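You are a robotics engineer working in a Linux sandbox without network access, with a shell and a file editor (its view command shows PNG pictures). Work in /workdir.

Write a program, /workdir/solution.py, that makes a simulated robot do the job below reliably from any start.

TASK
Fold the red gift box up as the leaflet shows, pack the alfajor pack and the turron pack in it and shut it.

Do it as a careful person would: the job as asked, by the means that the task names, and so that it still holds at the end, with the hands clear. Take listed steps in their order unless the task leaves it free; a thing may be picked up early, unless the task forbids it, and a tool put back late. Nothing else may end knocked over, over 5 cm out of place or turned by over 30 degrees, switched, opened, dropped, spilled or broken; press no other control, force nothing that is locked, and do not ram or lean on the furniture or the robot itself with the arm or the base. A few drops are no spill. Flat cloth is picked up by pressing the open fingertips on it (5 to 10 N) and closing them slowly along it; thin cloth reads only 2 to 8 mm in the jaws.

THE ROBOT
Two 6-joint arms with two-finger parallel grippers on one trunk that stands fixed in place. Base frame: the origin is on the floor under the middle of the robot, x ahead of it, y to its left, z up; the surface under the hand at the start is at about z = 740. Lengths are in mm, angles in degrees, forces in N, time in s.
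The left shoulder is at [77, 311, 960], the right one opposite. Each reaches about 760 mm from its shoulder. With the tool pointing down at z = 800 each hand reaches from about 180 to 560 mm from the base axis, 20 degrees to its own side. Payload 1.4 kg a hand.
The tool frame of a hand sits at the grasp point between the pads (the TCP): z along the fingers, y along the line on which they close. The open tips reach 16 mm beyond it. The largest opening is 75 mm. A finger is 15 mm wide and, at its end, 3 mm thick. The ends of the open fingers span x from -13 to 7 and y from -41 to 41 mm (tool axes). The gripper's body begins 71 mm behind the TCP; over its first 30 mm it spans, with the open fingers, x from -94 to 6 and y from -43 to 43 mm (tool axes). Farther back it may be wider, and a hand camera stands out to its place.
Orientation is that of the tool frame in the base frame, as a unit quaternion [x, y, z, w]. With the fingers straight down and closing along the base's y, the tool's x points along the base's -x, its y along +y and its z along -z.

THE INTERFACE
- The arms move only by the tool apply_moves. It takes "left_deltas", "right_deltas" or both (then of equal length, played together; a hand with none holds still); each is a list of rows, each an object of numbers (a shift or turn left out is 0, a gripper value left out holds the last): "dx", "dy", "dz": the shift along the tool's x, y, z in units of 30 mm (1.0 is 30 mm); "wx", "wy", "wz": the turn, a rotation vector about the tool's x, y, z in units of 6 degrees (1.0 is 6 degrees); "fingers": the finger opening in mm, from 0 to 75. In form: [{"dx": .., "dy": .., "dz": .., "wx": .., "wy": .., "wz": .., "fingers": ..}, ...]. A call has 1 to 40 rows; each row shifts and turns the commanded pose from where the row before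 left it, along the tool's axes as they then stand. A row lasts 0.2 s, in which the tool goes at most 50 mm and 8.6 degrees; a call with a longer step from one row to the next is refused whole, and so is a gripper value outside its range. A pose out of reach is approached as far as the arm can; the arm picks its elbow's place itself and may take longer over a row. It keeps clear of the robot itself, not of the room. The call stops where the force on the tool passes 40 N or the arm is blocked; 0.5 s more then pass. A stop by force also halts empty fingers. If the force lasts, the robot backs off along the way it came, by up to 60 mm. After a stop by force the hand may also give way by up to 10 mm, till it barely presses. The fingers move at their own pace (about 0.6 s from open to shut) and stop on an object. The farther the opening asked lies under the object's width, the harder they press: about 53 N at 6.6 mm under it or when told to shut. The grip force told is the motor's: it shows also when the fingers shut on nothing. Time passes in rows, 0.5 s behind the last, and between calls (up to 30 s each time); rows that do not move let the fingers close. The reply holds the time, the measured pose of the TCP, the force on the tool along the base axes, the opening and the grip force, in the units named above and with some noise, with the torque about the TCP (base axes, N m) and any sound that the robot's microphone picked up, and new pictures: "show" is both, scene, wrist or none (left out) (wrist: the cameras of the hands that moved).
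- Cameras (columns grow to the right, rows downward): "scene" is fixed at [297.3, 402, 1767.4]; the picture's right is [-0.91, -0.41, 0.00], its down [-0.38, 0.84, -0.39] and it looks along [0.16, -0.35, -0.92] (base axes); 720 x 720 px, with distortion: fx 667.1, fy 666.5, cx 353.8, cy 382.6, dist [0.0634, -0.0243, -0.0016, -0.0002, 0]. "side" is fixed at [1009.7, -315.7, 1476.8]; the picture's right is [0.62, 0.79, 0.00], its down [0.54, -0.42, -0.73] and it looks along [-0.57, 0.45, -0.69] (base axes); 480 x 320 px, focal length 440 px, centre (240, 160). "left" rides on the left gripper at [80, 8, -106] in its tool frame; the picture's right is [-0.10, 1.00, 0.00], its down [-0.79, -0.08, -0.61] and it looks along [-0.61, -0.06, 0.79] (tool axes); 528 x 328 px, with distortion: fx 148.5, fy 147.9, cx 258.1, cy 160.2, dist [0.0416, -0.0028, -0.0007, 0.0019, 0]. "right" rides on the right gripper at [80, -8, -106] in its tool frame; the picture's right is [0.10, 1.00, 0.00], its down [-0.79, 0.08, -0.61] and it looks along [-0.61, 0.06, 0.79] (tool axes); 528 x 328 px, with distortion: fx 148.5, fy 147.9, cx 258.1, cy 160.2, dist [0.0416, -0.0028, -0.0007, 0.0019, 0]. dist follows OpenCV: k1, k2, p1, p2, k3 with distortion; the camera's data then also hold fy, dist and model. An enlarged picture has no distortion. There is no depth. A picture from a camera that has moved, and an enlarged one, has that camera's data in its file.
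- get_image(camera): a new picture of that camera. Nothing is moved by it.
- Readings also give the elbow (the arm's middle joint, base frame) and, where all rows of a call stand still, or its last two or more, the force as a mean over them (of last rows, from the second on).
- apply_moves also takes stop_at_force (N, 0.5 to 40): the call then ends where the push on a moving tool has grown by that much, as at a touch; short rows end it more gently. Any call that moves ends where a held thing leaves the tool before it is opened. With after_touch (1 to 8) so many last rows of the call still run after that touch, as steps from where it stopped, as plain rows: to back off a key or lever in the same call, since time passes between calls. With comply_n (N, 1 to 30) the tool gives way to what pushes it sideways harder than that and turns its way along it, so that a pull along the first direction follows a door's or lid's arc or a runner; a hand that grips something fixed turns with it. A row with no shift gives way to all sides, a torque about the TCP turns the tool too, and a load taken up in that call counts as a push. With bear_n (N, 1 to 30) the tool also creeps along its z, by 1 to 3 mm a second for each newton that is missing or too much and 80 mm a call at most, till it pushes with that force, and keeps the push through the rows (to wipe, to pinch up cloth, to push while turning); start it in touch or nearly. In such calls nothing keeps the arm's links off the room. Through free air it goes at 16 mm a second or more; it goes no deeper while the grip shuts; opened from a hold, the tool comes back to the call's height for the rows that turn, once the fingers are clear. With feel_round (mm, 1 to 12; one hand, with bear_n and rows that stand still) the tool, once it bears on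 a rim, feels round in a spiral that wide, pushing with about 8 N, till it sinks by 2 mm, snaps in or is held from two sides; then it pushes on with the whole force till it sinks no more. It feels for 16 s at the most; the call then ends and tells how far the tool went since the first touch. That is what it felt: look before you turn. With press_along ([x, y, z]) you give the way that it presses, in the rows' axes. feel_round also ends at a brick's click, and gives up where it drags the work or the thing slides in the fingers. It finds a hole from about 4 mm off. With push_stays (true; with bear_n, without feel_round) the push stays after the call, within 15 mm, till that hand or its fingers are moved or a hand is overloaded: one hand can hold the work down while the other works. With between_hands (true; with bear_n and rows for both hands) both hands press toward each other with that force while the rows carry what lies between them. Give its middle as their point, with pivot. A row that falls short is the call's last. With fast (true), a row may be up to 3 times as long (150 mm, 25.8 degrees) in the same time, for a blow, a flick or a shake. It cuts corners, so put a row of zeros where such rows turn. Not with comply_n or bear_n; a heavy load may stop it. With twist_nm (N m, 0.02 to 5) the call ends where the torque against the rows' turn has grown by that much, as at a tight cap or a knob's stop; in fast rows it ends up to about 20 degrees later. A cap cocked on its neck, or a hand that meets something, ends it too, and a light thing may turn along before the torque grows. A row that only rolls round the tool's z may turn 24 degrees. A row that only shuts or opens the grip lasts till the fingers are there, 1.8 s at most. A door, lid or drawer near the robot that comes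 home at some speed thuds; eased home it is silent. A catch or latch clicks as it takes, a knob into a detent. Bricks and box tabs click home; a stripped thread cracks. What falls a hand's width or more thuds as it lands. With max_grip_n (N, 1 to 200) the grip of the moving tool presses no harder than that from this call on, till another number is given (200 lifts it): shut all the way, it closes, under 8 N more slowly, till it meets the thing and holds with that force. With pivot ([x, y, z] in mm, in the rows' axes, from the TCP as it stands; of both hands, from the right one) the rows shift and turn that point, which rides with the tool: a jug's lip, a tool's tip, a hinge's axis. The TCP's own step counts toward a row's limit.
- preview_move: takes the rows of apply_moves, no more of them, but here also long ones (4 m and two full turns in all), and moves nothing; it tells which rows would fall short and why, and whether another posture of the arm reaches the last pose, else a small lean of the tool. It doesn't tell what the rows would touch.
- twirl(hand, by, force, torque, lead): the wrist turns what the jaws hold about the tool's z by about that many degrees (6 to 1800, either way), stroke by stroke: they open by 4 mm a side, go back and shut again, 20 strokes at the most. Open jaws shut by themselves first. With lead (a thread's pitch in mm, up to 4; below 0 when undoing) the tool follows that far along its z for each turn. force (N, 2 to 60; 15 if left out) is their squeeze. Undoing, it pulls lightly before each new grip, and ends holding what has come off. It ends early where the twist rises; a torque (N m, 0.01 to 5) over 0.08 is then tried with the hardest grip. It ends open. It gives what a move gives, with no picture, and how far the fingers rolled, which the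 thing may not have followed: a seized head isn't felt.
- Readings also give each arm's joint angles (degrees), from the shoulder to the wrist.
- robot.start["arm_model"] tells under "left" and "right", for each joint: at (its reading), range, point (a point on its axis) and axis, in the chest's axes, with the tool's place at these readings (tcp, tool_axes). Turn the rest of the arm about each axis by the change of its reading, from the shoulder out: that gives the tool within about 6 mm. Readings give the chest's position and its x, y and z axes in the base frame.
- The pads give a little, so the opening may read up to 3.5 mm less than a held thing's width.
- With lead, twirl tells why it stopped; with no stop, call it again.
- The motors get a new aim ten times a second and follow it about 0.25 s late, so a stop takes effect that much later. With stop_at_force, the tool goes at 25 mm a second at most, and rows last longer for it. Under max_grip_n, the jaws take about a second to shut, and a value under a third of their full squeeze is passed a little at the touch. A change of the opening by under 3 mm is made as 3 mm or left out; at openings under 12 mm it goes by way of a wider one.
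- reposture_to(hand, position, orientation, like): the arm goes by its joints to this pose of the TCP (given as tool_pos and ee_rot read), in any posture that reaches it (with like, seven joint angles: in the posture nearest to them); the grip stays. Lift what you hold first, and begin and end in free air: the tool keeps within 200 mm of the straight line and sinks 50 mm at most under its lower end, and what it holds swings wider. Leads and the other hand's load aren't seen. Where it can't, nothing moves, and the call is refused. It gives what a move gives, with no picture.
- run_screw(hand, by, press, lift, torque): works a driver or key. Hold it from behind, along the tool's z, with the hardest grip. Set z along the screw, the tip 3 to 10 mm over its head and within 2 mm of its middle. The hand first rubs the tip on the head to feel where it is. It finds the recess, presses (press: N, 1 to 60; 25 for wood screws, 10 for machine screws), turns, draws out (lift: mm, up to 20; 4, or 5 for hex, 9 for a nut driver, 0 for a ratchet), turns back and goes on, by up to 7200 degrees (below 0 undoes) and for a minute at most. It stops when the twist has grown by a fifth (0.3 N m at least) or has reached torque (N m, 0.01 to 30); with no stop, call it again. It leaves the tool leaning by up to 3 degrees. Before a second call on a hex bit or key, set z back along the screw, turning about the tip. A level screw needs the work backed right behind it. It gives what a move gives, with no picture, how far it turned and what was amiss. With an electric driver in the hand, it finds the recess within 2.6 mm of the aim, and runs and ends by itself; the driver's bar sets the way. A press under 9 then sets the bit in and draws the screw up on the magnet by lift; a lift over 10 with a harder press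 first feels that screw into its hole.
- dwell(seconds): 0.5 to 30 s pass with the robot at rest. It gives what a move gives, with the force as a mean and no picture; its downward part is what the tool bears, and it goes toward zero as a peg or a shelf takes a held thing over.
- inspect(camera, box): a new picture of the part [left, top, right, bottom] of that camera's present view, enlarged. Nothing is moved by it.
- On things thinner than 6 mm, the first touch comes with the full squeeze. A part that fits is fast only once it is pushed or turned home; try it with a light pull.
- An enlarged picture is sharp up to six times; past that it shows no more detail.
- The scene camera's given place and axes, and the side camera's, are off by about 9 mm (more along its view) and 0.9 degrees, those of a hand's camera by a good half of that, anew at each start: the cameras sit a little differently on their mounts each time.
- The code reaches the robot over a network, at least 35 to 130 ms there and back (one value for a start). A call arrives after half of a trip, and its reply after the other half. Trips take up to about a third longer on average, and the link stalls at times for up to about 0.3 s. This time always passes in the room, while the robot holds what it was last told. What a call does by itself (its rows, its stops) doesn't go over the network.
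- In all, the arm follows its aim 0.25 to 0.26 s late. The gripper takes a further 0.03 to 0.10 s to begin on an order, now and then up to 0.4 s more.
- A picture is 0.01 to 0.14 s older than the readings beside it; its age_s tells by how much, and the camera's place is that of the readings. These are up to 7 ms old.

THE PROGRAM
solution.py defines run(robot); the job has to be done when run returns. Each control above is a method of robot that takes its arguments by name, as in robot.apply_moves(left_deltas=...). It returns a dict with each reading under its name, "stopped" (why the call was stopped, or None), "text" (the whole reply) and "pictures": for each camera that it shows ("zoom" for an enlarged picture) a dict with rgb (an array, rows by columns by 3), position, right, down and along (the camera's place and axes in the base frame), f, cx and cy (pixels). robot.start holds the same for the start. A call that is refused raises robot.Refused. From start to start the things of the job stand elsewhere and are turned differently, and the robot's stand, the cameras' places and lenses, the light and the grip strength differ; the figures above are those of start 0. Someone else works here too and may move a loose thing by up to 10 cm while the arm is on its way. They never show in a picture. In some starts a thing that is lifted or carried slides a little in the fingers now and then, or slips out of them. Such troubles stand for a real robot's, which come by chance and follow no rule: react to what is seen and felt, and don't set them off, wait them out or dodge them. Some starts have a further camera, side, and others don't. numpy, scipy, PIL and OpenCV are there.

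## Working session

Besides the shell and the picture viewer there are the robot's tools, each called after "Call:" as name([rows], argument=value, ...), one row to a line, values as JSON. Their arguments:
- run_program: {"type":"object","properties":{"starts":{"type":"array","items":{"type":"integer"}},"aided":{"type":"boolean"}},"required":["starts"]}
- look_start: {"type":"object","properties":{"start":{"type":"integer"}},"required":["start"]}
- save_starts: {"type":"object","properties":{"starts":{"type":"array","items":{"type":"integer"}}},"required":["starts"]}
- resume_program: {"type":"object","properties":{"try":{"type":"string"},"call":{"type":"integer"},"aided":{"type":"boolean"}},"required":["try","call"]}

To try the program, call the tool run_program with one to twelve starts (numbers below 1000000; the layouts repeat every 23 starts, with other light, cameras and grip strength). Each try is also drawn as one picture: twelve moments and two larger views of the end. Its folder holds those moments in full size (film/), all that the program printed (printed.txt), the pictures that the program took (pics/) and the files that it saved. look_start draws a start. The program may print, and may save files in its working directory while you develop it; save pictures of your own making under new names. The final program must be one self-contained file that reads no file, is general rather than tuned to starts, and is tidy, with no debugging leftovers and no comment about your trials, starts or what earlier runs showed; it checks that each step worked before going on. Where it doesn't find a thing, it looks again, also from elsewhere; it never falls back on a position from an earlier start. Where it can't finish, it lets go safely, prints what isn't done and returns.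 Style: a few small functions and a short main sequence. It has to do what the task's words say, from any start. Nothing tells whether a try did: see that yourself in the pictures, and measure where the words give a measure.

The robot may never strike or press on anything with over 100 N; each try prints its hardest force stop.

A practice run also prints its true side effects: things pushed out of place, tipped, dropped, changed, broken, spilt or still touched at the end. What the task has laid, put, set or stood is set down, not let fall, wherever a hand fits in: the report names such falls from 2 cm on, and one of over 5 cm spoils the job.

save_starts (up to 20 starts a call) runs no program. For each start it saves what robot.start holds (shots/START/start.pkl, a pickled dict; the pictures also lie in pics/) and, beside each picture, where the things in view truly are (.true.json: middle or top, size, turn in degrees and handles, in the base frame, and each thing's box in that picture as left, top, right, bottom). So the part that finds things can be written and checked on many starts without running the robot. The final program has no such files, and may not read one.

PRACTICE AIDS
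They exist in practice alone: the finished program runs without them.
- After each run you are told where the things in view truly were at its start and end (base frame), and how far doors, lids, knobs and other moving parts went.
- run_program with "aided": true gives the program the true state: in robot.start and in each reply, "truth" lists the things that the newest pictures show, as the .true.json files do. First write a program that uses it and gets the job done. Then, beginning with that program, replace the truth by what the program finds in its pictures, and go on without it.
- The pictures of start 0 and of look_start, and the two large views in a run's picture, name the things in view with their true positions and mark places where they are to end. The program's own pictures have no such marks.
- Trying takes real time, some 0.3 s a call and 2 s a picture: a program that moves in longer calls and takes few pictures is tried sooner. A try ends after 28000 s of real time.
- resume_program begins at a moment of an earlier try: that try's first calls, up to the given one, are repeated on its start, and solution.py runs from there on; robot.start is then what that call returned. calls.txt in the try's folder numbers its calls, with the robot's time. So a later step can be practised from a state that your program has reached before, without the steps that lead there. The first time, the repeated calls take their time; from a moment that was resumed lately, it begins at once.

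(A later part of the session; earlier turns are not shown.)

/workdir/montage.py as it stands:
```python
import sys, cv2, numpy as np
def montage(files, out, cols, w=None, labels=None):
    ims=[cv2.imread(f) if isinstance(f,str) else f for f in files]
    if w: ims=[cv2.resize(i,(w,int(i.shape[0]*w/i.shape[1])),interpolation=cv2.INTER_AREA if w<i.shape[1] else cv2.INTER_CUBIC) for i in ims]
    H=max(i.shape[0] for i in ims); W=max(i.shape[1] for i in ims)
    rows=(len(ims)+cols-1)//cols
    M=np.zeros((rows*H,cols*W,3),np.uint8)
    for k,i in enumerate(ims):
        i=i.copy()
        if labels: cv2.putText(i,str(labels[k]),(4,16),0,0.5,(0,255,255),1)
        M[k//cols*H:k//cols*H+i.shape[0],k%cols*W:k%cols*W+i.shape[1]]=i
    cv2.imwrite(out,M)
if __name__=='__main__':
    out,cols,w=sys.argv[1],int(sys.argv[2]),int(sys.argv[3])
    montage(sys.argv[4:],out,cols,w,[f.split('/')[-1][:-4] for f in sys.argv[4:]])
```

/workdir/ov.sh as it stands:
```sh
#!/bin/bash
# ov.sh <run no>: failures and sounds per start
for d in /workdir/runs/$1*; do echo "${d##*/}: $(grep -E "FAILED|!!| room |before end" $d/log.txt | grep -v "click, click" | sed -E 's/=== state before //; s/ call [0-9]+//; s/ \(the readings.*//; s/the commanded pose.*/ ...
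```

```bash
cd /workdir && cat src/b_vis.py | cut -c1-260; cat dev.py; cat build.py
```

```text
# ---------------------------------------------------------------- seeing

class View:
    """A picture with its camera's lens and stated pose."""

    def __init__(self, picture):
        self.rgb = cv2.GaussianBlur(np.asarray(picture["rgb"], np.float32), (0, 0), 0.6)
        r, g, b = np.moveaxis(self.rgb, 2, 0)
        self.red = (r - g) / (r + g + 20)
        self.warm = (r - b) / (r + b + 20)
        self.card = np.where(self.red > 0.28, 1.0, np.where(self.red > 0.03, -1.0, 0.0))  # 0 where the grey robot may hide it
        self.focal = np.array([picture["f"], picture.get("fy", picture["f"])])
        self.centre = np.array([picture["cx"], picture["cy"]])
        self.dist = picture.get("dist", np.zeros(5))
        self.pose = pose(picture["position"])
        self.pose[:3, :3] = Rotation.from_matrix(np.c_[picture["right"], picture["down"], picture["along"]]).as_matrix()

    def project(self, points):
        d = (np.asarray(points, float) - self.pose[:3, 3]) @ self.pose[:3, :3]
        x, y = np.moveaxis(d[..., :2] / np.maximum(d[..., 2:], 1), -1, 0)
        k1, k2, p1, p2, k3 = self.dist
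        r2 = np.minimum(x * x + y * y, 6)
        k = 1 + k1 * r2 + k2 * r2 ** 2 + k3 * r2 ** 3
        bent = [x * k + 2 * p1 * x * y + p2 * (r2 + 2 * x * x), y * k + p1 * (r2 + 2 * y * y) + 2 * p2 * x * y]
        return self.centre + self.focal * np.stack(bent, -1)

    def cover(self, frames):
        """The pixels that the card would cover."""
        mask = np.zeros(self.red.shape, np.float32)
        for name, outline in OUTLINES.items():
            ring = np.linspace(outline, np.roll(outline, -1, 0), 6, axis=1).reshape(-1, 3)
            pixels = np.clip(self.project(face(self, frames[name], ring)), -2000, 2000)
            cv2.fillPoly(mask, [np.int32(pixels * 16)], 1, shift=4)
        return mask


def sample(image, pixels):
    return map_coordinates(image, [pixels[..., 1], pixels[..., 0]], order=1, cval=np.nan)


def face(view, frame, points):
    """Points of a panel, on the face that the camera sees."""
    normal = frame[:3, 2]
    return place(frame, points) + normal * CARD / 2 * np.sign((view.pose[:3, 3] - place(frame, points[0])) @ normal)


def rim_points(outline, spacing=5):
    """Points along a panel's edges, each with the way along the edge and the way out of the panel."""
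    rows = []
    for a, b in zip(outline, np.roll(outline, -1, 0)):
        along, out = unit(b - a), np.cross(unit(b - a), Z)
        out *= np.sign(out @ (a - outline.mean(0)))
        rows += [(a + along * s, along, out) for s in np.arange(3, np.linalg.norm(b - a) - 2.9, spacing)]
    return np.array(rows)


RIMS = {name: rim_points(outline) for name, outline in OUTLINES.items()}


def rim_pixels(view, frames, shift=None):
    """The picture's places of all rim points; shift moves them a millimetre along (1) or out of (2) their edge."""
    return view.project(np.concatenate(
        [face(view, frames[name], rim[:, 0] + (rim[:, shift] if shift else 0)) for name, rim in RIMS.items()]))


def find_edges(view, frames, reach):
    """For the rim points on the card's silhouette: where red ends, looking across the edge by reach pixels."""
    at = rim_pixels(view, frames)
    across = (rim_pixels(view, frames, 1) - at)[:, ::-1] * (1, -1)
    across /= np.linalg.norm(across, axis=1, keepdims=True) + 1e-9
    across *= np.sign(((rim_pixels(view, frames, 2) - at) * across).sum(1, keepdims=True))
    cover = view.cover(frames)
    free = (sample(cover, at + 2.5 * across) < 0.2) & (sample(cover, at + 5 * across) < 0.2)
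    offsets = np.arange(-reach - 2, reach + 2.1, 0.5)
    line = at[:, None] + offsets[:, None] * across[:, None]
    red, warm = sample(view.red, line), sample(view.warm, line)
    drop = np.nan_to_num(red[:, :-8] - red[:, 8:]) * (red[:, :-8] > 0.25) * (red[:, 8:] < 0.25) * (warm[:, 8:] > 0.06)
    window = drop.argmax(1)[:, None] + np.arange(8)
    slope = np.take_along_axis(np.nan_to_num(red[:, :-1] - red[:, 1:]), window, 1).clip(1e-4) ** 2
    found = ((offsets[window] + 0.25) * slope).sum(1) / slope.sum(1)
    return at + found[:, None] * across, across, free & (drop.max(1) > 0.15)


def fit_edges(views, model, x, spread, reaches=(14, 7, 3, 2)):
    """Adjust x, held near its start by spread, till the card's outline fits the views.

    model(x) gives the panels' frames and may set the views' poses. Returns x and the edge points that fit in each view.
    """
    def misses(x):
        frames = model(x)
        return [((rim_pixels(view, frames) - at) * across).sum(1)[ok] for view, (at, across, ok) in zip(views, edges)]

    start = np.array(x, float)
    for reach in reaches:
        frames = model(x)
        edges = [find_edges(view, frames, reach) for view in views]
        soft = reach / 5

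        def cost(x):
            miss = np.concatenate(misses(x))
            return np.r_[np.sign(miss) * soft * np.sqrt(np.log1p((miss / soft) ** 2)), (x - start) / spread]

        x = least_squares(cost, x, x_scale=spread, max_nfev=12).x
    return x, [int((abs(miss) < 1).sum()) for miss in misses(x)]


GRID = 4.0
PLAN = np.stack(np.meshgrid(np.arange(0, 1000, GRID), np.arange(-600, 700, GRID), indexing="ij"), -1)


def from_above(view, image, height=0):
    """The image laid out over PLAN, at a height above the table."""
    return sample(image, view.project(np.dstack([PLAN, np.full(PLAN.shape[:2], TABLE + height)])))


def best_match(evidence, outlines_at, yaws):
    """The pose on the table at which some outlines hold the most evidence; outlines_at(yaw) gives them about the origin."""
    best = (-np.inf, None)
    for yaw in yaws:
        shape = np.zeros((201, 201), np.float32)
        for outline in outlines_at(yaw):
            cv2.fillPoly(shape, [np.int32(outline[:, 1::-1] / GRID + 100.5)], 1)
        score = fftconvolve(evidence, shape[::-1, ::-1], "same")
        if score.max() > best[0]:
            best = (score.max(), on_table(*PLAN[np.unravel_index(score.argmax(), score.shape)], yaw))
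    return best[1]


def match_box(view, near, angles, yaws):
    """Roughly where the box stands, from the red that a view shows; near is a first guess, for the perspective."""
    def outlines_at(yaw):
        frames, eye = fold(on_table(*near[:2, 3], yaw), angles), view.pose[:3, 3]
        rays = [place(frames[name], outline) - eye for name, outline in OUTLINES.items()]
        return [eye + ray * (TABLE - eye[2]) / ray[:, 2:] - near[:3, 3] for ray in rays]

    return best_match(np.nan_to_num(from_above(view, view.card)), outlines_at, yaws)


def match_angles(views, box, angles, free):
    """Roughly how far the free creases are bent, from the red that the views show."""
    def merit(name, angle):
        frames = fold(box, {**angles, name: angle})
        return sum((view.cover(frames) * view.card).sum() for view in views) - 2 * abs(angle - angles.get(name, 0))

    for name in free:
        angles = {**angles, name: max(range(0, 121, 4), key=lambda angle: merit(name, angle))}
    return angles


def find_blank(view):
    """The flat blank's pose as this view has it; the view's own pose is put right by the blank's outline."""
    box = match_box(view, on_table(0, 0, 0), {}, range(0, 360, 4))
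    frames, stated = fold(box, {}), view.pose

    def model(x):
        view.pose = stated @ pose(x[:3], x[3:])
        return frames

    _, (points,) = fit_edges([view], model, np.zeros(6), np.array([30, 30, 30, 6, 6, 6]))
    if points < 80:
        raise Failed("the flat box is not to be seen")
    return box


def free_room(view, box):
    """The bare table round the flat blank: its near edge (x), its far end (x), and where the packs and their board begin (y)."""
    card = cv2.dilate(np.uint8(from_above(view, view.cover(fold(box, {}))) > 0), np.ones((5, 5)))
    shades = [np.log(from_above(view, view.rgb[..., colour]) + 15) for colour in (0, 2)]
    edges = np.uint8((sum(np.hypot(*np.gradient(shade)) for shade in shades) > 0.13) & (card == 0))
    lines = cv2.morphologyEx(cv2.dilate(edges, np.ones((2, 1))), cv2.MORPH_OPEN, np.ones((1, 16)))
    xs, ys = PLAN[:, 0, 0], PLAN[0, :, 1]
    x, y, _ = place(box, (0, 50, 0))
    near = max(xs[(xs < 350) & (cv2.dilate(lines, np.ones((5, 1)))[:, abs(ys) < 380].sum(1) > 75)], default=x - 150)
    far = min(xs[(xs > near + 400) & (edges[:, abs(ys - 170) < 220].sum(1) > 8)], default=near + 450)
    packs = [top for score, top in (find_label(view, name, MID_TABLE, 380) for name in LABELS) if score > SEEN]
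    margins = np.array([*product((-1, 1), (-1, 1), [0])]) * (70, 50 if len(packs) == 2 else 140, 0)
    right = max((place(top, margins)[:, 1].max() for top in packs), default=y - 250)
    return near, far, right


def draw_label(ground, ink, name, cuts, foot, bars=(), rings=()):
    """A pack's top, a pixel to the millimetre: its name (letters between the cuts along x, from foot up to y = 19), bars and rings."""
    def pixel(x, y):
        return int(4 * x + 210), int(4 * y + 96)

    label = np.full((192, 420, 3), ground, np.float32)
    for letter, begin, end in zip(name, cuts, cuts[1:]):
        glyph = cv2.putText(np.zeros((90, 90), np.uint8), letter, (6, 78), cv2.FONT_HERSHEY_TRIPLEX, 3, 1, 5)
        x, y, width, height = cv2.boundingRect(glyph)
        (left, low), (right, high) = pixel(begin + 0.3, foot), pixel(end - 0.3, 19)
        label[low:high, left:right][cv2.resize(glyph[y + height:y:-1, x:x + width], (right - left, high - low)) > 0] = ink
    for a, b, colour in bars:
        cv2.rectangle(label, pixel(*a), pixel(*b), colour, -1)
    for ring in rings:
        cv2.circle(label, pixel(*ring), 37, (205, 198, 197), -1)
        cv2.circle(label, pixel(*ring), 37, (165, 110, 60), 7)
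    return cv2.resize(label, (105, 48), interpolation=cv2.INTER_AREA)


MID_TABLE = pose((450, -100, TABLE + 28))
SEEN = 0.62  # the least match of a label that is really there
LABELS = {
    "alfajor": draw_label((200, 187, 165), (105, 70, 40), "ALFAJORES", (-46, -34, -24, -15, -4.5, 3, 15, 27.5, 37.5, 46), 7.5,
                          [((27, -16), (38, -9), (160, 138, 115)), ((42, -18), (47, -11), (160, 138, 115))], [(x, -9.5) for x in (-36.3, -14, 8.5)]),
    "turron": draw_label((85, 35, 105), (205, 180, 165), "TURRON", np.linspace(-47.5, 46.5, 7), 5,
                         [((26, -17.4), (47.5, -11.4), (140, 105, 135)), ((-47, -19.9), (19.7, -0.4), (195, 155, 105))]),
}


def detail(image, grid):
    """The print in an image with this many millimetres to the pixel, rid of shadows and glare."""
    image = np.log(image.clip(0) + 30)
    return cv2.GaussianBlur(image, (0, 0), 1.2 / grid) - cv2.GaussianBlur(image, (0, 0), 7 / grid)


def match_label(view, name, near, reach, yaws, grid=1):
    """How well a pack's label matches at best, and its pose there: in the plane of near, within reach of it, turned by one of the yaws."""
    margin = slice(4 // grid, -4 // grid)
    label = detail(cv2.resize(cv2.GaussianBlur(LABELS[name], (0, 0), 1), None, fx=1 / grid, fy=1 / grid), grid)[margin, margin]
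    steps = np.arange(-reach - 60, reach + 60.1, grid)
    pixels = np.float32(view.project(place(near, np.stack(np.meshgrid(steps, steps, [0]), -1)[:, :, 0])))
    flat = cv2.remap(view.rgb, pixels, None, cv2.INTER_LINEAR)
    flat = detail(flat + np.float32(np.random.default_rng(0).normal(0, 2, flat.shape)), grid)  # the noise keeps blank places from matching
    middle, best = (len(steps) - 1) / 2, (-1, near)
    for yaw in yaws:
        turned = cv2.warpAffine(flat, cv2.getRotationMatrix2D((middle, middle), yaw, 1), flat.shape[:2], borderMode=cv2.BORDER_REFLECT)
        _, score, _, corner = cv2.minMaxLoc(cv2.matchTemplate(turned, label, cv2.TM_CCOEFF_NORMED))
        if score > best[0]:
            shift = grid * (corner + (np.array(label.shape[1::-1]) - 1) / 2 - middle)
            best = (score, near @ pose(turn=yaw * Z) @ pose((*shift, 0)))
    return best


def find_label(view, name, near, reach):
    """The match and the pose of a pack's top, at any turn, lying on the board or on the table."""
    _, rough = match_label(view, name, near, reach, range(0, 360, 6), 2)
    return max((match_label(view, name, raised(rough, TABLE + top - rough[2, 3]), 20, range(-5, 6)) for top in (28, 20)), key=lambda fit: fit[0] + fit[1][2, 3] / 250)
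# dev-only helper, pasted in front of the program by build.py
import json as _json, pickle as _pickle, time as _time, numpy as _np
_np.set_printoptions(precision=1,suppress=True,linewidth=220)
def short(k): return k.replace(' wall','').replace('wall ','').replace('left ','L').replace('right ','R').replace('front ear','Fe').replace('back ear','Be').replace('lid wing','wing').replace('tuck ','')
class Dev:
    def __init__(s):
        s.f=open('log.txt','w'); s.calls=0; s.truth={}; s.clock=0; s.n=0; s.retry=RETRY
    def log(s,*a): print(f'[{s.calls} {s.clock:.0f}s]',*a,file=s.f,flush=True)
    def wrap(s,robot):
        class W:
            start=robot.start; Refused=robot.Refused
            def __getattr__(w,n):
                def f(**kw):
                    r=getattr(robot,n)(**kw); s.calls+=1; s.clock=r.get('clock',s.clock)
                    for t in r.get('truth') or []: s.truth[t['name'].replace('red gift box ','')]=dict(t,call=s.calls)
                    for l in r['text'].split('\n'):
                        if any(k in l for k in('short','stopped','sound','click','heard','thud')): s.log('!!',l[:230])
                    return r
                return f
        return W()
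    def moved(s,rig,paths,reply):
        for arm in paths:
            T=arm.true(force=arm.force); g=paths[arm][-1].pose
            s.log('   ',arm.name[0].upper(),'tip',place(T,(1,0,16)),'off',place(T,(1,0,16))-place(g,(1,0,16)),'F',arm.force,'w',arm.opening)
    def saw(s,reply):
        T={k:t for k,t in s.truth.items() if t['call']==s.calls}
        if T and any(abs(t.get('now',0))>0.9 for t in T.values()):
            b=T.get('red gift box')
            s.log('    truth',(b['centre'],b['yaw'],b['tilt']) if b else '',' '.join(f"{short(k)}={t['now']:.0f}" for k,t in sorted(T.items()) if abs(t.get('now',0))>1.9))
    def keep(s,job,arms,views):
        for a,v in zip(arms,views):
            d={k:x for k,x in vars(v).items() if k not in('rgb','red','warm','card')}
            _pickle.dump(dict(view=d,rgb=v.rgb.astype('uint8'),box=job.box,angles=job.angles,loose=job.loose,tool=a.true(),truth=s.truth,step=s.step),open(f'look_{s.calls:03d}_{a.name}.pkl','wb'))
    def snap(s,rig,*cams):
        for c in cams: s.saw(rig.robot.get_image(camera=c))
    def zoom(s,rig,point,mm=160,cam='scene'):
        if cam not in rig.robot.start['pictures'] and cam not in s.cams: return
        v=s.cams[cam]; u,w=v.project(point); h=v.focal[0]*mm/_np.linalg.norm(point-v.pose[:3,3]); H,W=v.red.shape
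        s.saw(rig.robot.inspect(camera=cam,box=[int(max(0,u-h)),int(max(0,w-h)),int(min(W,u+h)),int(min(H,w+h))]))
    def save(s,name,job):
        rig=job.rig; s.step=name
        st=dict(calls=s.calls,name=name,scene=rig.scene_pose,arms=[{k:v for k,v in vars(a).items()} for a in rig.arms],job={k:v for k,v in vars(job).items() if k!='rig'},
                cams={k:{a:b for a,b in vars(v).items() if a not in('rgb','red','warm','card')}|{'shape':v.red.shape} for k,v in s.cams.items()})
        _pickle.dump(st,open(f'state_{name}.pkl','wb')); s.log('=== state before',name,'call',s.calls)
    def begin(s,job,steps):
        rig=job.rig; r=rig.robot.start
        s.cams={k:View(p) for k,p in (r.get('pictures') or {}).items() if k in('scene','side')}
        first=0
        if r['clock']>1:
            key=_np.r_[r['left_tool_pos'],r['right_tool_pos']]
            st=min((_pickle.loads(b) for b in STATES),key=lambda t:_np.linalg.norm(_np.r_[t['arms'][0]['read'][:3,3],t['arms'][1]['read'][:3,3]]-key))
            rig.scene_pose=st['scene']; s.calls=st['calls']
            for a,d in zip(rig.arms,st['arms']):
                vars(a).update(d)
                if 'drops' in d: a.drop=_np.median(a.__dict__.pop('drops') or [0])
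            vars(job).update(st['job']); first=[n for n,_ in steps].index(FIRST or st['name'])
            for k,d in st['cams'].items():
                v=View.__new__(View); vars(v).update(d); v.red=_np.zeros(d['shape']); s.cams[k]=v
        last=[n for n,_ in steps].index(LAST)+1 if LAST else len(steps)
        return steps[first:last]
dev=Dev()
"""build.py [final] [last=<step name>] [state.pkl ...]"""
import sys,glob
args=sys.argv[1:]
src=''.join(open(f).read() for f in sorted(glob.glob('src/*.py')))
if 'final' in args:
    out=''.join(l for l in src.splitlines(True) if not l.rstrip().endswith('#D'))
else:
    last=next((a[5:] for a in args if a.startswith('last=')),None)
    states=[open(a,'rb').read() for a in args if a.endswith('.pkl')]
    retry=next((a[6:] for a in args if a.startswith('retry=')),'loosen_front loosen_flap')
    if retry=='all': retry=' '.join(l[4:].split('(')[0] for l in src.splitlines() if l.startswith('def '))
    first=next((a[6:] for a in args if a.startswith('first=')),None)
    out=f'FIRST={first!r}\n'+f'RETRY={retry!r}\nLAST={last!r}\nSTATES={states!r}\n'+open('dev.py').read()+src
open('solution.py','w').write(out); compile(out,'solution.py','exec'); print(len(out.splitlines()),'lines')
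```

```bash
cd /workdir && ./ov.sh 053; cat lg.sh; ./lg.sh 053_start4 close_right_side pack_alfajor | cut -c1-210 | head -220
```

```text
053_start1: [3 2s] box [388. 116.] 144 room 192.0 676.0 -171.86278689531318;[45 68s] FAILED loosen_front the box is not to be seen;[54 80s] FAILED loosen_front the box is not to be seen;[63 93s] FAILED loosen_front the box is not to be seen;
053_start11: [3 2s] box [348. 144.] -112 room 176.0 664.0 -107.3235767409379;[43 63s] !! stopped in row 22 (left hand): the force on the tool passed its limit at 40 N;[43 63s] FAILED loosen_front a move was cut short: stopped in row 22 (left hand): the force on the tool passed its limit at 40 N;[57 83s] !! stopped in row 12 (right hand): the force on the tool passed its limit at 40 N;[57 83s] FAILED loosen_front a move was cut short: stopped in row 12 (right hand): the force on the tool passed its limit at 40 N;[298 507s] FAILED pack_alfajor the right hand cannot reach [436. 151. 837.];[303 513s] !! right hand out of reach, approached as far as the arm can: row 1 (row 1: joint 6 at its end (1 is at the shoulder); ;[304 513s] FAILED pack_alfajor the box is not to be seen;[313 528s] !! stopped in row 13 (left hand): the force on the tool passed its limit at 40 N;[313 528s] FAILED pack_alfajor a move was cut short: stopped in row 13 (left hand): the force on the tool passed its limit at 40 N;
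053_start17: [3 2s] box [344. 120.] -20 room 192.0 652.0 -174.12931481396976;[256 443s] !! stopped in row 1 (right hand): the held thing left the tool; ;[256 443s] FAILED pack_alfajor a move was cut short: stopped in row 1 (right hand): the held thing left the tool; ;[355 622s] FAILED shut_lid the lid is not shut;[372 642s] FAILED shut_lid the flap is not folded under the lid;[389 666s] FAILED shut_lid the flap is not folded under the lid;
053_start2: [3 2s] box [488. 240.] -116 room 296.0 740.0 -68.50565581336024;[272 454s] FAILED pack_alfajor the alfajor is no longer to be seen;[282 467s] FAILED pack_alfajor the alfajor is no longer to be seen;[292 480s] FAILED pack_alfajor the alfajor is no longer to be seen;
053_start21: [3 2s] box [580. 224.] 64 room 336.0 792.0 -62.5374120810084;[338 584s] FAILED shut_lid the lid is not shut;[355 604s] FAILED shut_lid the flap is not folded under the lid;[386 650s] FAILED shut_lid the lid is not shut;
053_start22: [3 2s] box [376. 108.] -52 room 160.0 620.0 -141.19074220791902;[273 460s] FAILED pack_turron the turron is no longer to be seen;[283 472s] FAILED pack_turron the turron is no longer to be seen;[293 484s] FAILED pack_turron the turron is no longer to be seen;
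053_start3: [3 2s] box [476. 176.] -32 room 240.0 724.0 -19.047116886016553;[193 348s] !! stopped in row 8 (right hand): the held thing left the tool; ;[227 409s] !! stopped in row 1 (left hand): the force on the tool passed its limit at 43 N;[227 409s] FAILED close_left_side a move was cut short: stopped in row 1 (left hand): the force on the tool passed its limit at 43;[276 498s] FAILED pack_alfajor the alfajor is not between the fingers;[290 519s] FAILED pack_alfajor the alfajor is not between the fingers;[300 532s] FAILED pack_alfajor the alfajor is no longer to be seen;
053_start4: [3 2s] box [464. 208.] -8 room 284.0 720.0 -35.98977488173294;[235 399s] !! stopped in row 1 (right hand): the held thing left the tool; ;[251 420s] FAILED close_right_side the tabs did not click home;[289 496s] !! stopped in row 8 (right hand): the held thing left the tool; ;[318 532s] FAILED close_right_side the tabs did not click home;[348 594s] !! stopped in row 33 (right hand): the held thing left the tool; ;[357 611s] !! stopped in row 9 (right hand): the held thing left the tool; ;[402 690s] FAILED close_left_side the left side wall does not stand off the table;[426 738s] !! stopped in row 2 (left hand): the force on the tool passed its limit at 40 N;[426 738s] FAILED close_left_side a move was cut short: stopped in row 2 (left hand): the force on the tool passed its limit at 40;[471 810s] !! stopped in row 2 (left hand): the force on the tool passed its limit at 43 N;[471 810s] FAILED close_left_side a move was cut short: stopped in row 2 (left hand): the force on the tool passed its limit at 43;
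#!/bin/bash
# lg.sh <run glob, e.g. 050_start6> [from step] [to step]   (V=grep -v pattern, W=width, KEEP=x)
d=$(ls -d /workdir/runs/*$1 | tail -1); echo $d $(date +%T)
awk -v a="${2:-.}" -v b="${3:-NEVER}" '/=== state before/{ if($0~b && on) exit; if($0~a) on=1 } on' $d/log.txt | grep -v -E "${V:-^$}" | sed -E "s/  */ /g; s/ (LBe|LFe|RBe|RFe|Linner|Louter|Ltop|Rinner|Router|Rtop|back|front)=(8[7-9]|9[0-2])${KEEP}//g; s/\[ /[/g" | cut -c1-${W:-230}
/workdir/runs/053_start4 02:59:10
[185 309s] === state before close_right_side call 185
[186 309s] truth ([435.0, 217.0, 742.0], -80.0, 0) back=64 front=74 LBe=74 LFe=77 RBe=76 RFe=72
[186 309s] scene fit [434.4 213.5] -79.5 [173, 171] {'back': 92}
[187 314s] L tip [409.6 252.7 836.8] off [-1.6 4.1 0.5] F [-0.6 1.2 -0.2] w 20.0
[188 318s] L tip [445. 257.1 809.6] off [4.1 2.9 6. ] F [1.7 3.7 16.1] w 19.0
[189 318s] truth ([441.0, 217.0, 741.0], -81.0, 0) back=73 front=75 LBe=72 LFe=76 RBe=76 RFe=72
[190 319s] L tip [441.8 257.3 830.6] off [-0.8 0.7 0. ] F [0.6 1.5 -1.2] w 20.0
[191 322s] L tip [392. 323.7 909.1] off [-1.7 0.8 -0.9] F [0.2 -0.3 0.6] w 20.0
[192 324s] L tip [347.6 249.5 824.7] off [0.6 -0. 7.3] F [0. 0.1 0.9] w 54.1
[193 324s] truth ([440.0, 217.0, 741.0], -81.0, 0) back=73 front=75 LBe=72 LFe=76 RBe=76 RFe=72
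[193 324s] scene fit [440.8 212.9] -80.4 [163, 165] {'back': 74}
[194 324s] truth ([440.0, 217.0, 741.0], -81.0, 0) back=73 front=75 LBe=72 LFe=76 RBe=76 RFe=72
[194 324s] hand fit [439.9 209.7] -79.6 119 {'back': 75}
[195 327s] L tip [368.7 222. 775.1] off [-0.9 0.8 3.6] F [0. -0.5 0.8] w 2.2
[196 332s] L tip [381.2 137.3 859.4] off [0.6 1.4 2.2] F [0.3 -0.4 0.1] w 2.2
[197 332s] truth ([448.0, 170.0, 822.0], -80.0, 59) back=72 front=75 LBe=72 LFe=76 RBe=77 RFe=78 Router=58
[199 340s] L tip [305.6 242.7 830. ] off [1.5 -0.7 1.6] F [1.3 0.3 0.3] w 30.2
[200 340s] truth ([438.0, 215.0, 741.0], -80.0, 0) back=72 front=75 LBe=72 LFe=76 RBe=75 RFe=72 Router=29
[200 340s] scene fit [438.5 211.3] -79.0 [253, 255] {'back': 74, 'right outer': 29}
[201 344s] R tip [482.2 -24.7 789.5] off [5.3 2.3 -1.9] F [-0.5 -0.2 0.4] w 0.0
[201 344s] L tip [426. 280.2 822.2] off [0.4 3.1 1. ] F [-0.2 -1. 0. ] w 0.0
[202 344s] truth ([438.0, 215.0, 741.0], -80.0, 0) back=72 front=75 LBe=72 LFe=76 Router=29
[202 344s] scene fit [438.2 211.3] -79.0 [136, 136] {'back': 117}
[203 344s] truth ([438.0, 215.0, 741.0], -80.0, 0) back=72 front=75 LBe=72 LFe=76 Router=29
[203 344s] hand fit [436.2 214. ] -78.8 5 {'back': 115}
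[204 347s] R tip [465.7 21.4 775.2] off [-0.6 0.4 0. ] F [-0.7 -0.4 0.9] w 0.0
[205 349s] L tip [431.1 234.8 747.3] off [-1.2 1.2 0.8] F [-0.5 0.5 0.8] w 0.0
[206 350s] L tip [430.3 235.4 745.9] off [-2. 1.8 -0.6] F [-0.9 0. 5.4] w 0.0
[207 351s] L tip [430.6 236.1 746. ] off [-1.7 2.5 -0.5] F [-1.2 0.6 12.8] w 0.0
[208 352s] L tip [431.3 236.3 746.9] off [-1. 2.7 0.4] F [-0.5 3.2 16.8] w 0.0
[208 352s] drop [np.float64(-2.4)]
[209 359s] R tip [476. 146.8 808.5] off [1.7 1.7 2.1] F [-0.9 -2.2 3.8] w 47.2
[210 359s] truth ([438.0, 215.0, 741.0], -80.0, 0) back=71 front=71 LBe=72 LFe=76 RBe=112 RFe=111 Rinner=24 Router=96 Rtop=52
[211 360s] L tip [420.8 286.7 822.8] off [-1.2 1.2 -2.5] F [-0.6 -0.5 -0.5] w 0.0
[212 364s] L tip [408.3 250.5 836.7] off [-4.3 1.6 0.3] F [0.6 -0.2 -0.4] w 20.0
[213 367s] L tip [430.2 254. 808.8] off [0.8 1.7 5.3] F [0.2 2.9 15. ] w 19.8
[214 367s] truth ([438.0, 215.0, 741.0], -80.0, 0) back=70 LBe=72 LFe=76 RBe=99 Rinner=31 Rtop=56
[215 371s] L tip [429.5 250.7 808.2] off [-12.7 -4.1 4.7] F [-4.2 -1. 12.8] w 20.3
[216 371s] truth ([438.0, 215.0, 741.0], -79.0, 0) back=70 LBe=72 LFe=83 RBe=99 Rinner=31 Rtop=56
[217 376s] R tip [497.1 149.9 795.1] off [21.8 9.4 33.6] F [-5. -5.8 17.2] w 34.2
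[218 376s] truth ([444.0, 219.0, 741.0], -77.0, 0) back=70 LBe=72 LFe=86 Rinner=104 Rtop=25
[219 378s] R tip [498.8 146.4 795.3] off [21.6 15.8 35.3] F [-3.9 -5.6 13.9] w 28.0
[220 378s] truth ([444.0, 219.0, 741.0], -77.0, 0) back=70 LBe=72 LFe=86 Rinner=111 Rtop=22
[221 380s] R tip [498.5 147.8 796.4] off [21.3 17.3 36.4] F [-4.6 -3.5 14.3] w 30.6
[222 381s] R tip [500. 148.4 796.4] off [22.8 17.9 41.4] F [-5.4 -4.4 17.2] w 31.4
[223 382s] R tip [500.1 148.7 795.3] off [22.9 18.2 40.3] F [-5.8 -3.2 18.9] w 31.7
[224 384s] R tip [500.7 148.7 792.8] off [23.5 18.2 37.8] F [-4.2 -3.3 18.1] w 32.8
[225 386s] R tip [502.3 149.9 791.4] off [25.1 19.4 36.4] F [-1.7 -2.4 20.5] w 34.7
[226 387s] R tip [501.3 149.1 787.9] off [24.1 18.6 32.9] F [-1.8 -2.2 20.7] w 35.0
[227 388s] R tip [501. 150.4 785.9] off [23.8 19.9 30.9] F [-0.9 -0.7 21. ] w 36.3
[228 390s] R tip [500.7 152.7 782.2] off [23.5 22.1 27.2] F [0.5 0.3 22.2] w 39.2
[229 391s] R tip [498.9 153.6 777.5] off [21.7 23. 22.5] F [1.2 -0.6 21.9] w 41.0
[230 393s] R tip [498.3 157. 776.8] off [21.1 26.4 21.8] F [6.2 4.6 23.2] w 44.5
[231 394s] R tip [496.9 154. 770.8] off [19.7 23.5 15.8] F [6.2 3.3 22.2] w 44.2
[232 395s] R tip [496.7 155.4 771. ] off [19.6 24.8 16. ] F [7.1 6.8 25. ] w 43.8
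[233 396s] R tip [497.3 156.3 772.9] off [20.1 25.7 17.9] F [8.2 8.4 29.6] w 43.8
[234 397s] R tip [497.9 156.3 774. ] off [20.8 25.8 19. ] F [11.3 8.6 32.6] w 43.5
[235 399s] !! stopped in row 1 (right hand): the held thing left the tool; the commanded pose is now the measured one
[235 399s] R tip [507.1 160.8 781.4] off [29.9 30.2 21.4] F [-0.8 -3.7 3.1] w 31.7
[236 402s] R tip [486.9 135.1 773.2] off [9.7 4.5 13.2] F [-0.1 -1.8 3.9] w 9.9
[237 402s] truth ([434.0, 218.0, 742.0], -80.0, 0) back=76 front=84 LBe=66 LFe=77 Rinner=124 Rtop=52
[238 404s] R tip [487.8 141.2 778.8] off [10.6 10.6 18.8] F [0.7 1.2 7.5] w 25.6
[239 405s] R tip [488.1 142. 778.4] off [10.9 11.4 23.4] F [-3.4 -0.8 11.5] w 28.2
[240 406s] R tip [488.6 141.4 775.9] off [11.4 10.8 20.9] F [-1.7 -0.1 11.2] w 27.8
[241 407s] R tip [488.2 140.5 770.8] off [11. 9.9 15.8] F [-1.4 -0.3 11.8] w 28.0
[242 408s] R tip [489.3 141.8 770.8] off [12.1 11.3 15.8] F [1.8 2.2 14.8] w 28.6
[243 409s] R tip [488. 141.9 769.6] off [10.8 11.4 14.6] F [1.3 3.4 17.3] w 28.2
[244 410s] R tip [487.5 141.7 768.9] off [10.3 11.2 13.9] F [1.9 5.2 19.1] w 27.8
[245 412s] R tip [488.2 138.8 768.6] off [11. 8.3 13.6] F [1.3 0.9 24.7] w 23.7
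[246 413s] R tip [487.3 137.3 765.3] off [10.1 6.7 10.3] F [3.7 3.6 23.8] w 21.0
[247 414s] R tip [486.1 138.2 763.2] off [8.9 7.6 8.2] F [3.8 4.9 26.8] w 20.3
[248 416s] R tip [484.9 134.8 760.7] off [7.7 4.2 5.7] F [2.1 -0.9 30.1] w 16.2
[249 417s] R tip [485.7 136.6 762.7] off [8.5 6. 7.7] F [2.2 1.9 35.2] w 15.5
[250 420s] R tip [473.8 126.1 832.7] off [-3.4 -4.5 -7.3] F [0.1 -1. -0.6] w 29.8
[251 420s] truth ([428.0, 192.0, 777.0], -83.0, 16) back=82 front=82 LBe=66 LFe=74 Louter=8 Rinner=104 Rtop=46
[251 420s] FAILED close_right_side the tabs did not click home
[252 422s] L tip [431.2 248.3 812.2] off [-0.8 -0.8 -0.5] F [-0.3 -0.6 1.2] w 35.0
[252 422s] R tip [471. 123. 828.9] off [-2.8 -3.6 -4.3] F [-1.2 -0.8 0.4] w 44.6
[253 423s] L tip [417.8 292.7 847.9] off [-0.8 -1.9 -0.2] F [-0.6 0.1 0.3] w 35.0
[254 425s] L tip [36.2 541.1 966.7] off [-2.1 -7.9 6.7] F [0. 0.8 0.9] w 35.0
[255 426s] R tip [426.3 116. 867.8] off [-2.4 -1.1 -3.4] F [2.3 2.1 -0.9] w 44.6
[256 429s] R tip [232.5 -481.5 977. ] off [2. 1.3 17. ] F [0.1 -0.3 0.2] w 44.6
[257 429s] scene fit [431.8 199.9] -81.5 [188, 188] {'back': 79}
[258 429s] scene fit [431.5 199.9] -81.7 [185, 187] {'back': 79}
[259 436s] L tip [408.8 238.4 833.4] off [-0.8 2.4 -3. ] F [-0.5 -0.2 0.6] w 20.0
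[260 440s] L tip [443.7 241.9 808.3] off [4.1 1.6 4.7] F [0. 2.6 15.5] w 19.8
[261 440s] truth ([433.0, 204.0, 742.0], -83.0, 0) front=79 LBe=63 LFe=74 RFe=78 Rinner=70
[262 441s] L tip [440.5 240.9 828.2] off [-1.3 -0.9 -1.4] F [-0.2 -0.2 -0.7] w 20.0
[263 444s] L tip [395. 310.7 907.4] off [0. -0.1 -2.6] F [0.8 0.8 -0.1] w 20.0
[264 446s] L tip [350.4 252.9 810.7] off [-1.6 1.1 0.4] F [0. 0.4 0.4] w 54.1
[265 446s] truth ([433.0, 204.0, 741.0], -83.0, 0) back=78 front=78 LBe=63 LFe=74 RFe=77 Rinner=70 Router=50
[265 446s] scene fit [434.6 199.6] -81.7 [173, 173] {'back': 80}
[266 446s] truth ([433.0, 204.0, 741.0], -83.0, 0) back=78 front=78 LBe=63 LFe=74 RFe=77 Rinner=70 Router=50
[266 446s] hand fit [430.9 201.2] -81.5 91 {'back': 79}
[267 449s] L tip [363.2 217.3 770.1] off [-0.5 1.9 -1.9] F [-0.3 0.4 0.8] w 2.2
[268 453s] L tip [381.6 139.5 856.3] off [-1.7 3.6 -1.3] F [-1.3 2.5 1. ] w 2.2
[269 453s] truth ([447.0, 157.0, 814.0], -81.0, 51) back=73 front=81 LBe=63 LFe=74 RBe=75 RFe=80 Rinner=69 Router=51
[271 462s] L tip [311.2 261.1 816.5] off [0.3 2. -2.8] F [1.2 0.3 0. ] w 30.2
[272 462s] truth ([438.0, 205.0, 741.0], -80.0, 0) back=71 front=78 LBe=63 LFe=74 RFe=77 Rinner=69 Router=49
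[272 462s] scene fit [438.9 200.8] -79.4 [181, 182] {'back': 73, 'right outer': 103}
[273 466s] R tip [473.2 -42.3 791.6] off [-2.3 -4.5 0.2] F [-0.4 0.5 1.5] w 0.0
[273 466s] L tip [426.9 266.7 821.2] off [0.4 0. -0. ] F [0.2 0.8 1.3] w 0.0
[274 466s] truth ([438.0, 205.0, 741.0], -80.0, 0) back=71 front=78 LBe=63 LFe=74 Rinner=69 Router=49 Rtop=34
[274 466s] scene fit [438.4 200.5] -79.5 [84, 101] {'back': 123}
[275 466s] truth ([438.0, 205.0, 741.0], -80.0, 0) back=71 front=78 LBe=63 LFe=74 Rinner=69 Router=49 Rtop=34
[275 466s] hand fit [441.1 200.3] -79.5 4 {'back': 124}
[276 468s] R tip [464.6 1.9 773.2] off [-4.4 -5. -1.9] F [-1.2 -0.5 0.9] w 0.0
[277 471s] L tip [437. 221.8 746.7] off [-0.4 1.9 0.2] F [-0.4 1.2 1.7] w 0.0
[278 472s] L tip [437.8 222.4 746.8] off [0.4 2.4 0.3] F [-1.2 2.6 12.4] w 0.0
[279 472s] L tip [437.5 222.5 746.2] off [0.1 2.5 -0.3] F [-2.3 3.3 17.5] w 0.0
[280 473s] L tip [438. 222.7 746.9] off [0.6 2.8 0.4] F [-1.9 3.6 22.4] w 0.0
[280 473s] drop [np.float64(-2.0)]
[281 481s] R tip [468.4 129.8 798.5] off [-10.1 -1.1 -8. ] F [-1.1 -0.4 3.2] w 48.5
[282 481s] truth ([438.0, 205.0, 741.0], -80.0, 0) back=74 front=73 LBe=63 LFe=74 RBe=119 Rinner=77 Rtop=27
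[283 483s] L tip [426.9 275.2 821.5] off [-0.8 3.3 -3.8] F [-0.1 0.1 0.3] w 0.0
[284 486s] L tip [418.8 239.2 833.3] off [0.9 3.8 -3.1] F [0.5 -0.5 -0.3] w 20.0
[285 489s] L tip [440. 242.3 805.7] off [5.2 3.7 2.2] F [-0.2 4.5 17.5] w 19.0
[286 489s] truth ([439.0, 205.0, 741.0], -80.0, 0) back=74 LBe=62 LFe=74 RBe=114 Rinner=77 Rtop=28
[287 494s] L tip [440.7 240.4 806.9] off [-6.9 -0.6 3.3] F [-6.6 4.4 18. ] w 19.2
[288 494s] truth ([440.0, 204.0, 742.0], -81.0, 0) back=78 front=84 LBe=58 LFe=76 Rinner=81 Router=83 Rtop=36
[289 496s] !! stopped in row 8 (right hand): the held thing left the tool; the commanded pose is now the measured one
[289 496s] R tip [471.7 117. 786.5] off [-7.5 -9.4 25. ] F [0.3 1.7 1.2] w 22.9
[290 499s] R tip [477.2 124.4 762.8] off [-2.1 -2. 1.3] F [-2.8 -2.2 6.9] w 33.4
[291 499s] truth ([442.0, 200.0, 741.0], -82.0, 0) back=79 front=85 LBe=52 LFe=69 Rinner=108 Rtop=46
[292 502s] R tip [481.8 113.6 759.8] off [0.7 -2.8 -0.2] F [-2. -4.1 0.8] w 8.5
[293 502s] truth ([444.0, 202.0, 742.0], -81.0, 0) back=80 front=85 LBe=52 LFe=70 Rinner=124 Rtop=54
[294 503s] R tip [482.4 117.7 763. ] off [1.3 1.3 3. ] F [-0.2 0.7 2.2] w 12.6
[295 504s] R tip [484.3 118. 765. ] off [3.1 1.6 10. ] F [-1.9 -1.5 10.2] w 12.3
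[296 505s] R tip [485. 118.5 765.6] off [3.9 2.1 10.6] F [-1.4 0.4 11.9] w 11.8
[297 506s] R tip [484.6 117.1 763.8] off [3.5 0.7 8.8] F [-3.7 -3. 13.2] w 11.8
[298 507s] R tip [485.5 117.2 765.5] off [4.4 0.8 10.5] F [-0.5 -2.1 16.7] w 8.3
[299 508s] R tip [486.7 116. 765.2] off [5.5 -0.4 10.2] F [-4.5 -5.1 23.2] w 8.3
[300 509s] R tip [485.6 114.7 764.1] off [4.5 -1.7 9.1] F [-5.5 -4.9 26.9] w 8.3
[301 510s] R tip [484.4 113.8 760.1] off [3.3 -2.6 5.1] F [-1.9 -1.2 27.1] w 8.3
[302 512s] R tip [484. 115.5 760.7] off [2.9 -0.9 5.7] F [1.8 1. 28.8] w 8.3
[303 512s] R tip [484. 115. 760.] off [2.9 -1.4 5. ] F [-0.5 -0.3 32.9] w 8.3
[304 514s] R tip [483.5 114.5 759.1] off [2.4 -1.9 4.1] F [-4.5 -3.1 37.4] w 8.3
[305 518s] R tip [484.6 115.3 762.8] off [3.5 -1.1 2.8] F [-0.5 -2.1 2. ] w 8.5
[306 518s] truth ([444.0, 202.0, 742.0], -80.0, 0) back=82 front=85 LBe=58 LFe=71 Rinner=117 Rtop=63
[307 519s] R tip [484.5 115.2 762.4] off [3.3 -1.2 2.4] F [-0.7 -1.9 1.1] w 8.5
[308 520s] R tip [485.2 116. 763.2] off [4.1 -0.4 8.2] F [-2.4 -3.2 7. ] w 8.5
[309 521s] R tip [486.1 118.1 765.8] off [5. 1.7 10.8] F [-0.3 -1.3 12.8] w 8.3
[310 522s] R tip [487.5 117.6 766.2] off [6.4 1.2 11.2] F [-0.9 -2.2 16.8] w 8.3
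[311 523s] R tip [488.2 118.6 767.5] off [7.1 2.2 12.5] F [-1.7 0.3 21.6] w 8.3
[312 524s] R tip [487.4 118.2 766.4] off [6.2 1.8 11.4] F [-0.8 -1.7 23.3] w 8.3
[313 525s] R tip [484.8 116.1 763.4] off [3.7 -0.3 8.4] F [-4.7 -5.7 26.7] w 8.5
[314 526s] R tip [486. 116.2 762.7] off [4.9 -0.2 7.7] F [0.6 1.1 26.6] w 8.3
[315 527s] R tip [485. 118.1 761.9] off [3.9 1.7 6.9] F [1.1 3.2 31.7] w 8.3
[316 528s] R tip [485.1 115.6 760.4] off [4. -0.8 5.4] F [-0.3 -2.2 34.9] w 8.5
[317 532s] R tip [479.4 115. 834.8] off [-1.8 -1.4 -5.2] F [0.3 1. -1.2] w 28.5
[318 532s] truth ([444.0, 180.0, 770.0], -81.0, 14) back=82 front=83 LBe=58 LFe=69 Louter=9 Rinner=99 Rtop=44
[318 532s] FAILED close_right_side the tabs did not click home
[319 533s] L tip [444.9 243.3 803.5] off [0.8 0.1 0.9] F [-1.2 0.5 5.2] w 34.9
[319 533s] R tip [479.1 112.8 832.5] off [-0.5 -2. -2.6] F [0. -1.1 0.2] w 43.5
[320 534s] L tip [430.6 285.2 839.6] off [-0.4 -1.2 -2.3] F [0.7 0.2 -0.6] w 35.0
[321 537s] L tip [37.6 551.2 960.8] off [-0.6 2.2 0.8] F [0.1 0.6 0.2] w 35.0
[322 538s] R tip [436. 103.2 869.7] off [0.5 -2.9 -3.6] F [-0.8 -1.7 -0.3] w 43.4
[323 541s] R tip [224. -485.2 964.3] off [-6.5 -2.4 4.3] F [0.5 -0.3 0.4] w 43.4
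[324 541s] scene fit [443.9 188.5] -79.7 [174, 174] {'back': 79}
[325 541s] scene fit [443.9 188.5] -79.7 [172, 172] {'back': 79}
[326 548s] L tip [420.8 222.8 833.5] off [-0.1 -1. -2.9] F [-0.1 -0.5 1.4] w 20.0
[327 552s] L tip [456.5 231. 808.6] off [5.9 1.8 5.1] F [0.1 3.6 19.2] w 19.0
[328 552s] truth ([446.0, 192.0, 743.0], -81.0, 1) front=80 LBe=60 LFe=69 RFe=78 Rinner=72
[329 553s] L tip [454.4 230.9 825.4] off [0.4 0.1 -3.4] F [2. 0.2 -1.4] w 20.0
[330 556s] L tip [403.7 298.1 907. ] off [0.1 -0. -3. ] F [-0.2 1.5 -0.1] w 20.0
[331 558s] L tip [364.6 234.3 809.1] off [1.9 -3.4 -1.2] F [0.3 0.9 0. ] w 54.1
[332 558s] truth ([446.0, 192.0, 741.0], -81.0, 0) back=78 front=78 LBe=60 LFe=68 RBe=77 RFe=77 Rinner=72
[332 558s] scene fit [447.1 188.5] -80.0 [160, 161] {'back': 80}
[333 558s] truth ([446.0, 192.0, 741.0], -81.0, 0) back=78 front=78 LBe=60 LFe=68 RBe=77 RFe=77 Rinner=72
[333 558s] hand fit [443.8 188.4] -79.8 79 {'back': 80}
[334 562s] L tip [377.1 201.6 767.5] off [0.9 1. -4.5] F [0. -0.4 0.7] w 2.1
[335 566s] L tip [383.3 140.1 855.1] off [0.1 4.2 -2.4] F [-0.9 -0.3 4.6] w 2.1
[336 566s] truth ([448.0, 158.0, 815.0], -81.0, 53) back=74 front=81 LBe=60 LFe=68 RBe=75 RFe=80 Rinner=71 Router=53
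[338 574s] L tip [312.9 261.6 816.4] off [2. 2.6 -3. ] F [1.4 0.2 -0.3] w 30.1
[339 574s] truth ([437.0, 206.0, 741.0], -81.0, 0) back=72 front=78 LBe=60 LFe=68 RFe=77 Rinner=71 Router=49
[339 574s] scene fit [438. 202.1] -79.9 [172, 174] {'back': 74, 'right outer': 103}
[340 578s] R tip [471.8 -39.9 789.5] off [-0.6 -3.1 -1.9] F [-0.5 0.2 -0.5] w 0.0
[340 578s] L tip [431.1 268.1 819.3] off [4.8 0. -2. ] F [0.5 0.4 0.7] w 0.0
[341 578s] truth ([437.0, 206.0, 741.0], -81.0, 0) back=72 front=78 LBe=60 LFe=68 Rinner=71 Router=49 Rtop=35
[341 578s] scene fit [437. 201.7] -80.3 [113, 108] {'back': 117}
[342 578s] truth ([437.0, 206.0, 741.0], -81.0, 0) back=72 front=78 LBe=60 LFe=68 Rinner=71 Router=49 Rtop=35
[342 578s] hand fit [438.3 201.5] -80.2 3 {'back': 118}
[343 581s] R tip [462.9 7.7 773.2] off [-0.9 -0.1 -2. ] F [-1.3 -0.4 0.8] w 0.0
[344 583s] L tip [434.5 224. 746. ] off [-0.4 2.8 -0.5] F [-3.5 2.7 9.8] w 0.0
[345 584s] L tip [435.6 224.1 746.5] off [0.7 2.9 -0. ] F [-2.3 3. 18.1] w 0.0
[346 585s] L tip [436.1 224.8 746.4] off [1.2 3.6 -0.1] F [-1.8 2.6 21.2] w 0.0
[347 586s] L tip [436. 224.8 746.6] off [1.1 3.6 0.1] F [-1.6 4.8 25.3] w 0.0
[347 586s] drop [np.float64(-2.1)]
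[348 594s] !! stopped in row 33 (right hand): the held thing left the tool; the commanded pose is now the measured one
[348 594s] R tip [462.3 129.9 798.2] off [-12.5 -1.7 -8.2] F [-0.6 -0.6 1.1] w 45.4
[349 595s] R tip [469.5 130.3 800.7] off [-5.3 -1.4 -5.7] F [-1.1 -1.7 3.8] w 44.8
[350 595s] truth ([438.0, 207.0, 741.0], -80.0, 0) back=74 front=74 LBe=60 LFe=68 RBe=111 Rinner=79 Rtop=27
[351 597s] L tip [425.6 274.7 820.9] off [-0.2 1.4 -4.4] F [0. 0.5 -0.7] w 0.0
[352 600s] L tip [417.6 239. 835.1] off [2. 2. -1.3] F [0.2 0.4 1. ] w 20.0
[353 603s] L tip [437.6 241. 808.9] off [5.2 1.2 5.4] F [0.8 2.4 17. ] w 19.8
[354 603s] truth ([438.0, 207.0, 741.0], -80.0, 0) back=74 LBe=60 LFe=71 RBe=105 Rinner=77 Router=86 Rtop=29
[355 608s] L tip [436.8 241.8 807.5] off [-8.5 -0.3 4. ] F [-6.1 3.4 18.7] w 19.2
[356 608s] truth ([439.0, 206.0, 742.0], -80.0, 0) back=80 LBe=55 LFe=68 Rinner=84 Router=81 Rtop=33
[357 611s] !! stopped in row 9 (right hand): the held thing left the tool; the commanded pose is now the measured one
[357 611s] R tip [471.9 122.1 786.6] off [-3.7 -5. 25.1] F [0.8 0.5 0. ] w 25.0
[358 613s] R tip [472.3 126.8 761.3] off [-3.3 -0.3 -0.2] F [-2.8 -1.7 5.5] w 33.4
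[359 613s] truth ([439.0, 205.0, 741.0], -81.0, 0) back=81 front=86 LBe=59 LFe=66 Rinner=104 Rtop=53
[360 615s] R tip [477.7 118.7 763.4] off [0.4 1.5 3.4] F [0.7 2.1 3.5] w 8.2
[361 615s] truth ([439.0, 206.0, 742.0], -80.0, 0) back=82 front=86 LBe=60 LFe=66 Rinner=121 Rtop=59
[362 616s] R tip [477.1 118.7 762.9] off [-0.2 1.6 2.9] F [-0.8 1.6 3.2] w 9.0
[363 617s] R tip [477.1 118.3 762.7] off [-0.2 1.2 7.7] F [-2.1 -1.6 8.1] w 9.0
[364 618s] R tip [478.5 118.9 763.7] off [1.2 1.8 8.7] F [-3.2 -2.4 14.1] w 9.0
[365 620s] R tip [478.9 120.6 765.2] off [1.5 3.5 10.2] F [-1.6 -0.3 17. ] w 9.1
[366 621s] R tip [479.8 121.4 766.5] off [2.5 4.3 11.5] F [-1.9 -1.3 22.7] w 9.1
[367 622s] R tip [479.4 120.6 765. ] off [2.1 3.5 10. ] F [-2.7 -1.8 22.4] w 9.1
[368 623s] R tip [478.2 119.1 762.9] off [0.9 2. 7.9] F [-3.2 -1.3 24.6] w 9.1
[369 624s] R tip [477.3 117.6 759.2] off [-0. 0.5 4.2] F [-3.4 -1. 26.8] w 9.3
[370 625s] !! heard: click, click
[370 625s] R tip [477.4 117.7 757.2] off [0.1 0.6 2.2] F [0.2 1.8 26.4] w 9.4
[371 628s] R tip [476.8 115.5 835.6] off [-0.5 -1.6 -4.4] F [-0.6 -0.5 -0.2] w 29.6
[372 628s] truth ([439.0, 207.0, 741.0], -80.0, 0) LBe=60 LFe=67 Rinner=97 Rtop=82
[373 629s] L tip [439.9 245. 824.4] off [0.8 1.9 -6.4] F [0.2 -0.3 -0.6] w 20.0
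[374 632s] L tip [398.7 309.9 906.1] off [-0.3 -1.5 -3.9] F [-1. -0.6 -0.8] w 20.0
[375 635s] R tip [227.9 -479.3 968.2] off [-2.6 3.6 8.2] F [0.3 -0.7 1.2] w 29.6
```

```bash
cd /workdir && ls runs/053_start4/ | head -50; ls runs/053_start4/pics | wc -l; grep -n "get_image" runs/053_start4/calls.txt | sed -n 55,75p; cat load.py
```

```text
calls.txt
film
film.png
log.txt
look_049_left.pkl
look_060_left.pkl
look_071_left.pkl
look_082_left.pkl
look_093_left.pkl
look_137_left.pkl
look_146_left.pkl
look_162_left.pkl
look_167_right.pkl
look_183_right.pkl
look_194_left.pkl
look_203_right.pkl
look_266_left.pkl
look_275_right.pkl
look_333_left.pkl
look_342_right.pkl
look_378_left.pkl
look_387_left.pkl
look_396_left.pkl
look_411_left.pkl
look_421_left.pkl
look_421_right.pkl
look_435_left.pkl
look_445_left.pkl
look_445_right.pkl
pics
printed.txt
solution.py
state_close_left_side.pkl
state_close_right_side.pkl
state_fold_left_ears.pkl
state_fold_right_ears.pkl
state_learn_arms.pkl
state_loosen_flap.pkl
state_loosen_front.pkl
state_raise_back_wall.pkl
state_raise_front_wall.pkl
state_survey.pkl
282
194:194 324.8 s get_image
200:200 340.1 s get_image
202:202 344.0 s get_image
203:203 344.9 s get_image
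214:214 367.3 s get_image
216:216 371.3 s get_image
218:218 376.5 s get_image
220:220 378.2 s get_image
237:237 402.5 s get_image
251:251 420.4 s get_image
257:257 429.5 s get_image
258:258 430.5 s get_image
261:261 440.1 s get_image
265:265 445.9 s get_image
266:266 446.7 s get_image
272:272 461.9 s get_image
274:274 465.8 s get_image
275:275 466.7 s get_image
286:286 489.4 s get_image
288:288 494.1 s get_image
291:291 499.4 s get_image
import glob,pickle,json,time
_src=''.join(open(f).read() for f in sorted(glob.glob('/workdir/src/*.py')))
class _Dev:
    def log(s,*a): print(*a)
    def __getattr__(s,n): return lambda *a,**k: None
dev=_Dev()
exec(_src)
np.set_printoptions(precision=1,suppress=True,linewidth=220)
from montage import montage
def loadpic(p):
    c=json.load(open(p+'.json')); c['rgb']=cv2.imread(p+'.png')[:,:,::-1].copy(); return c
```

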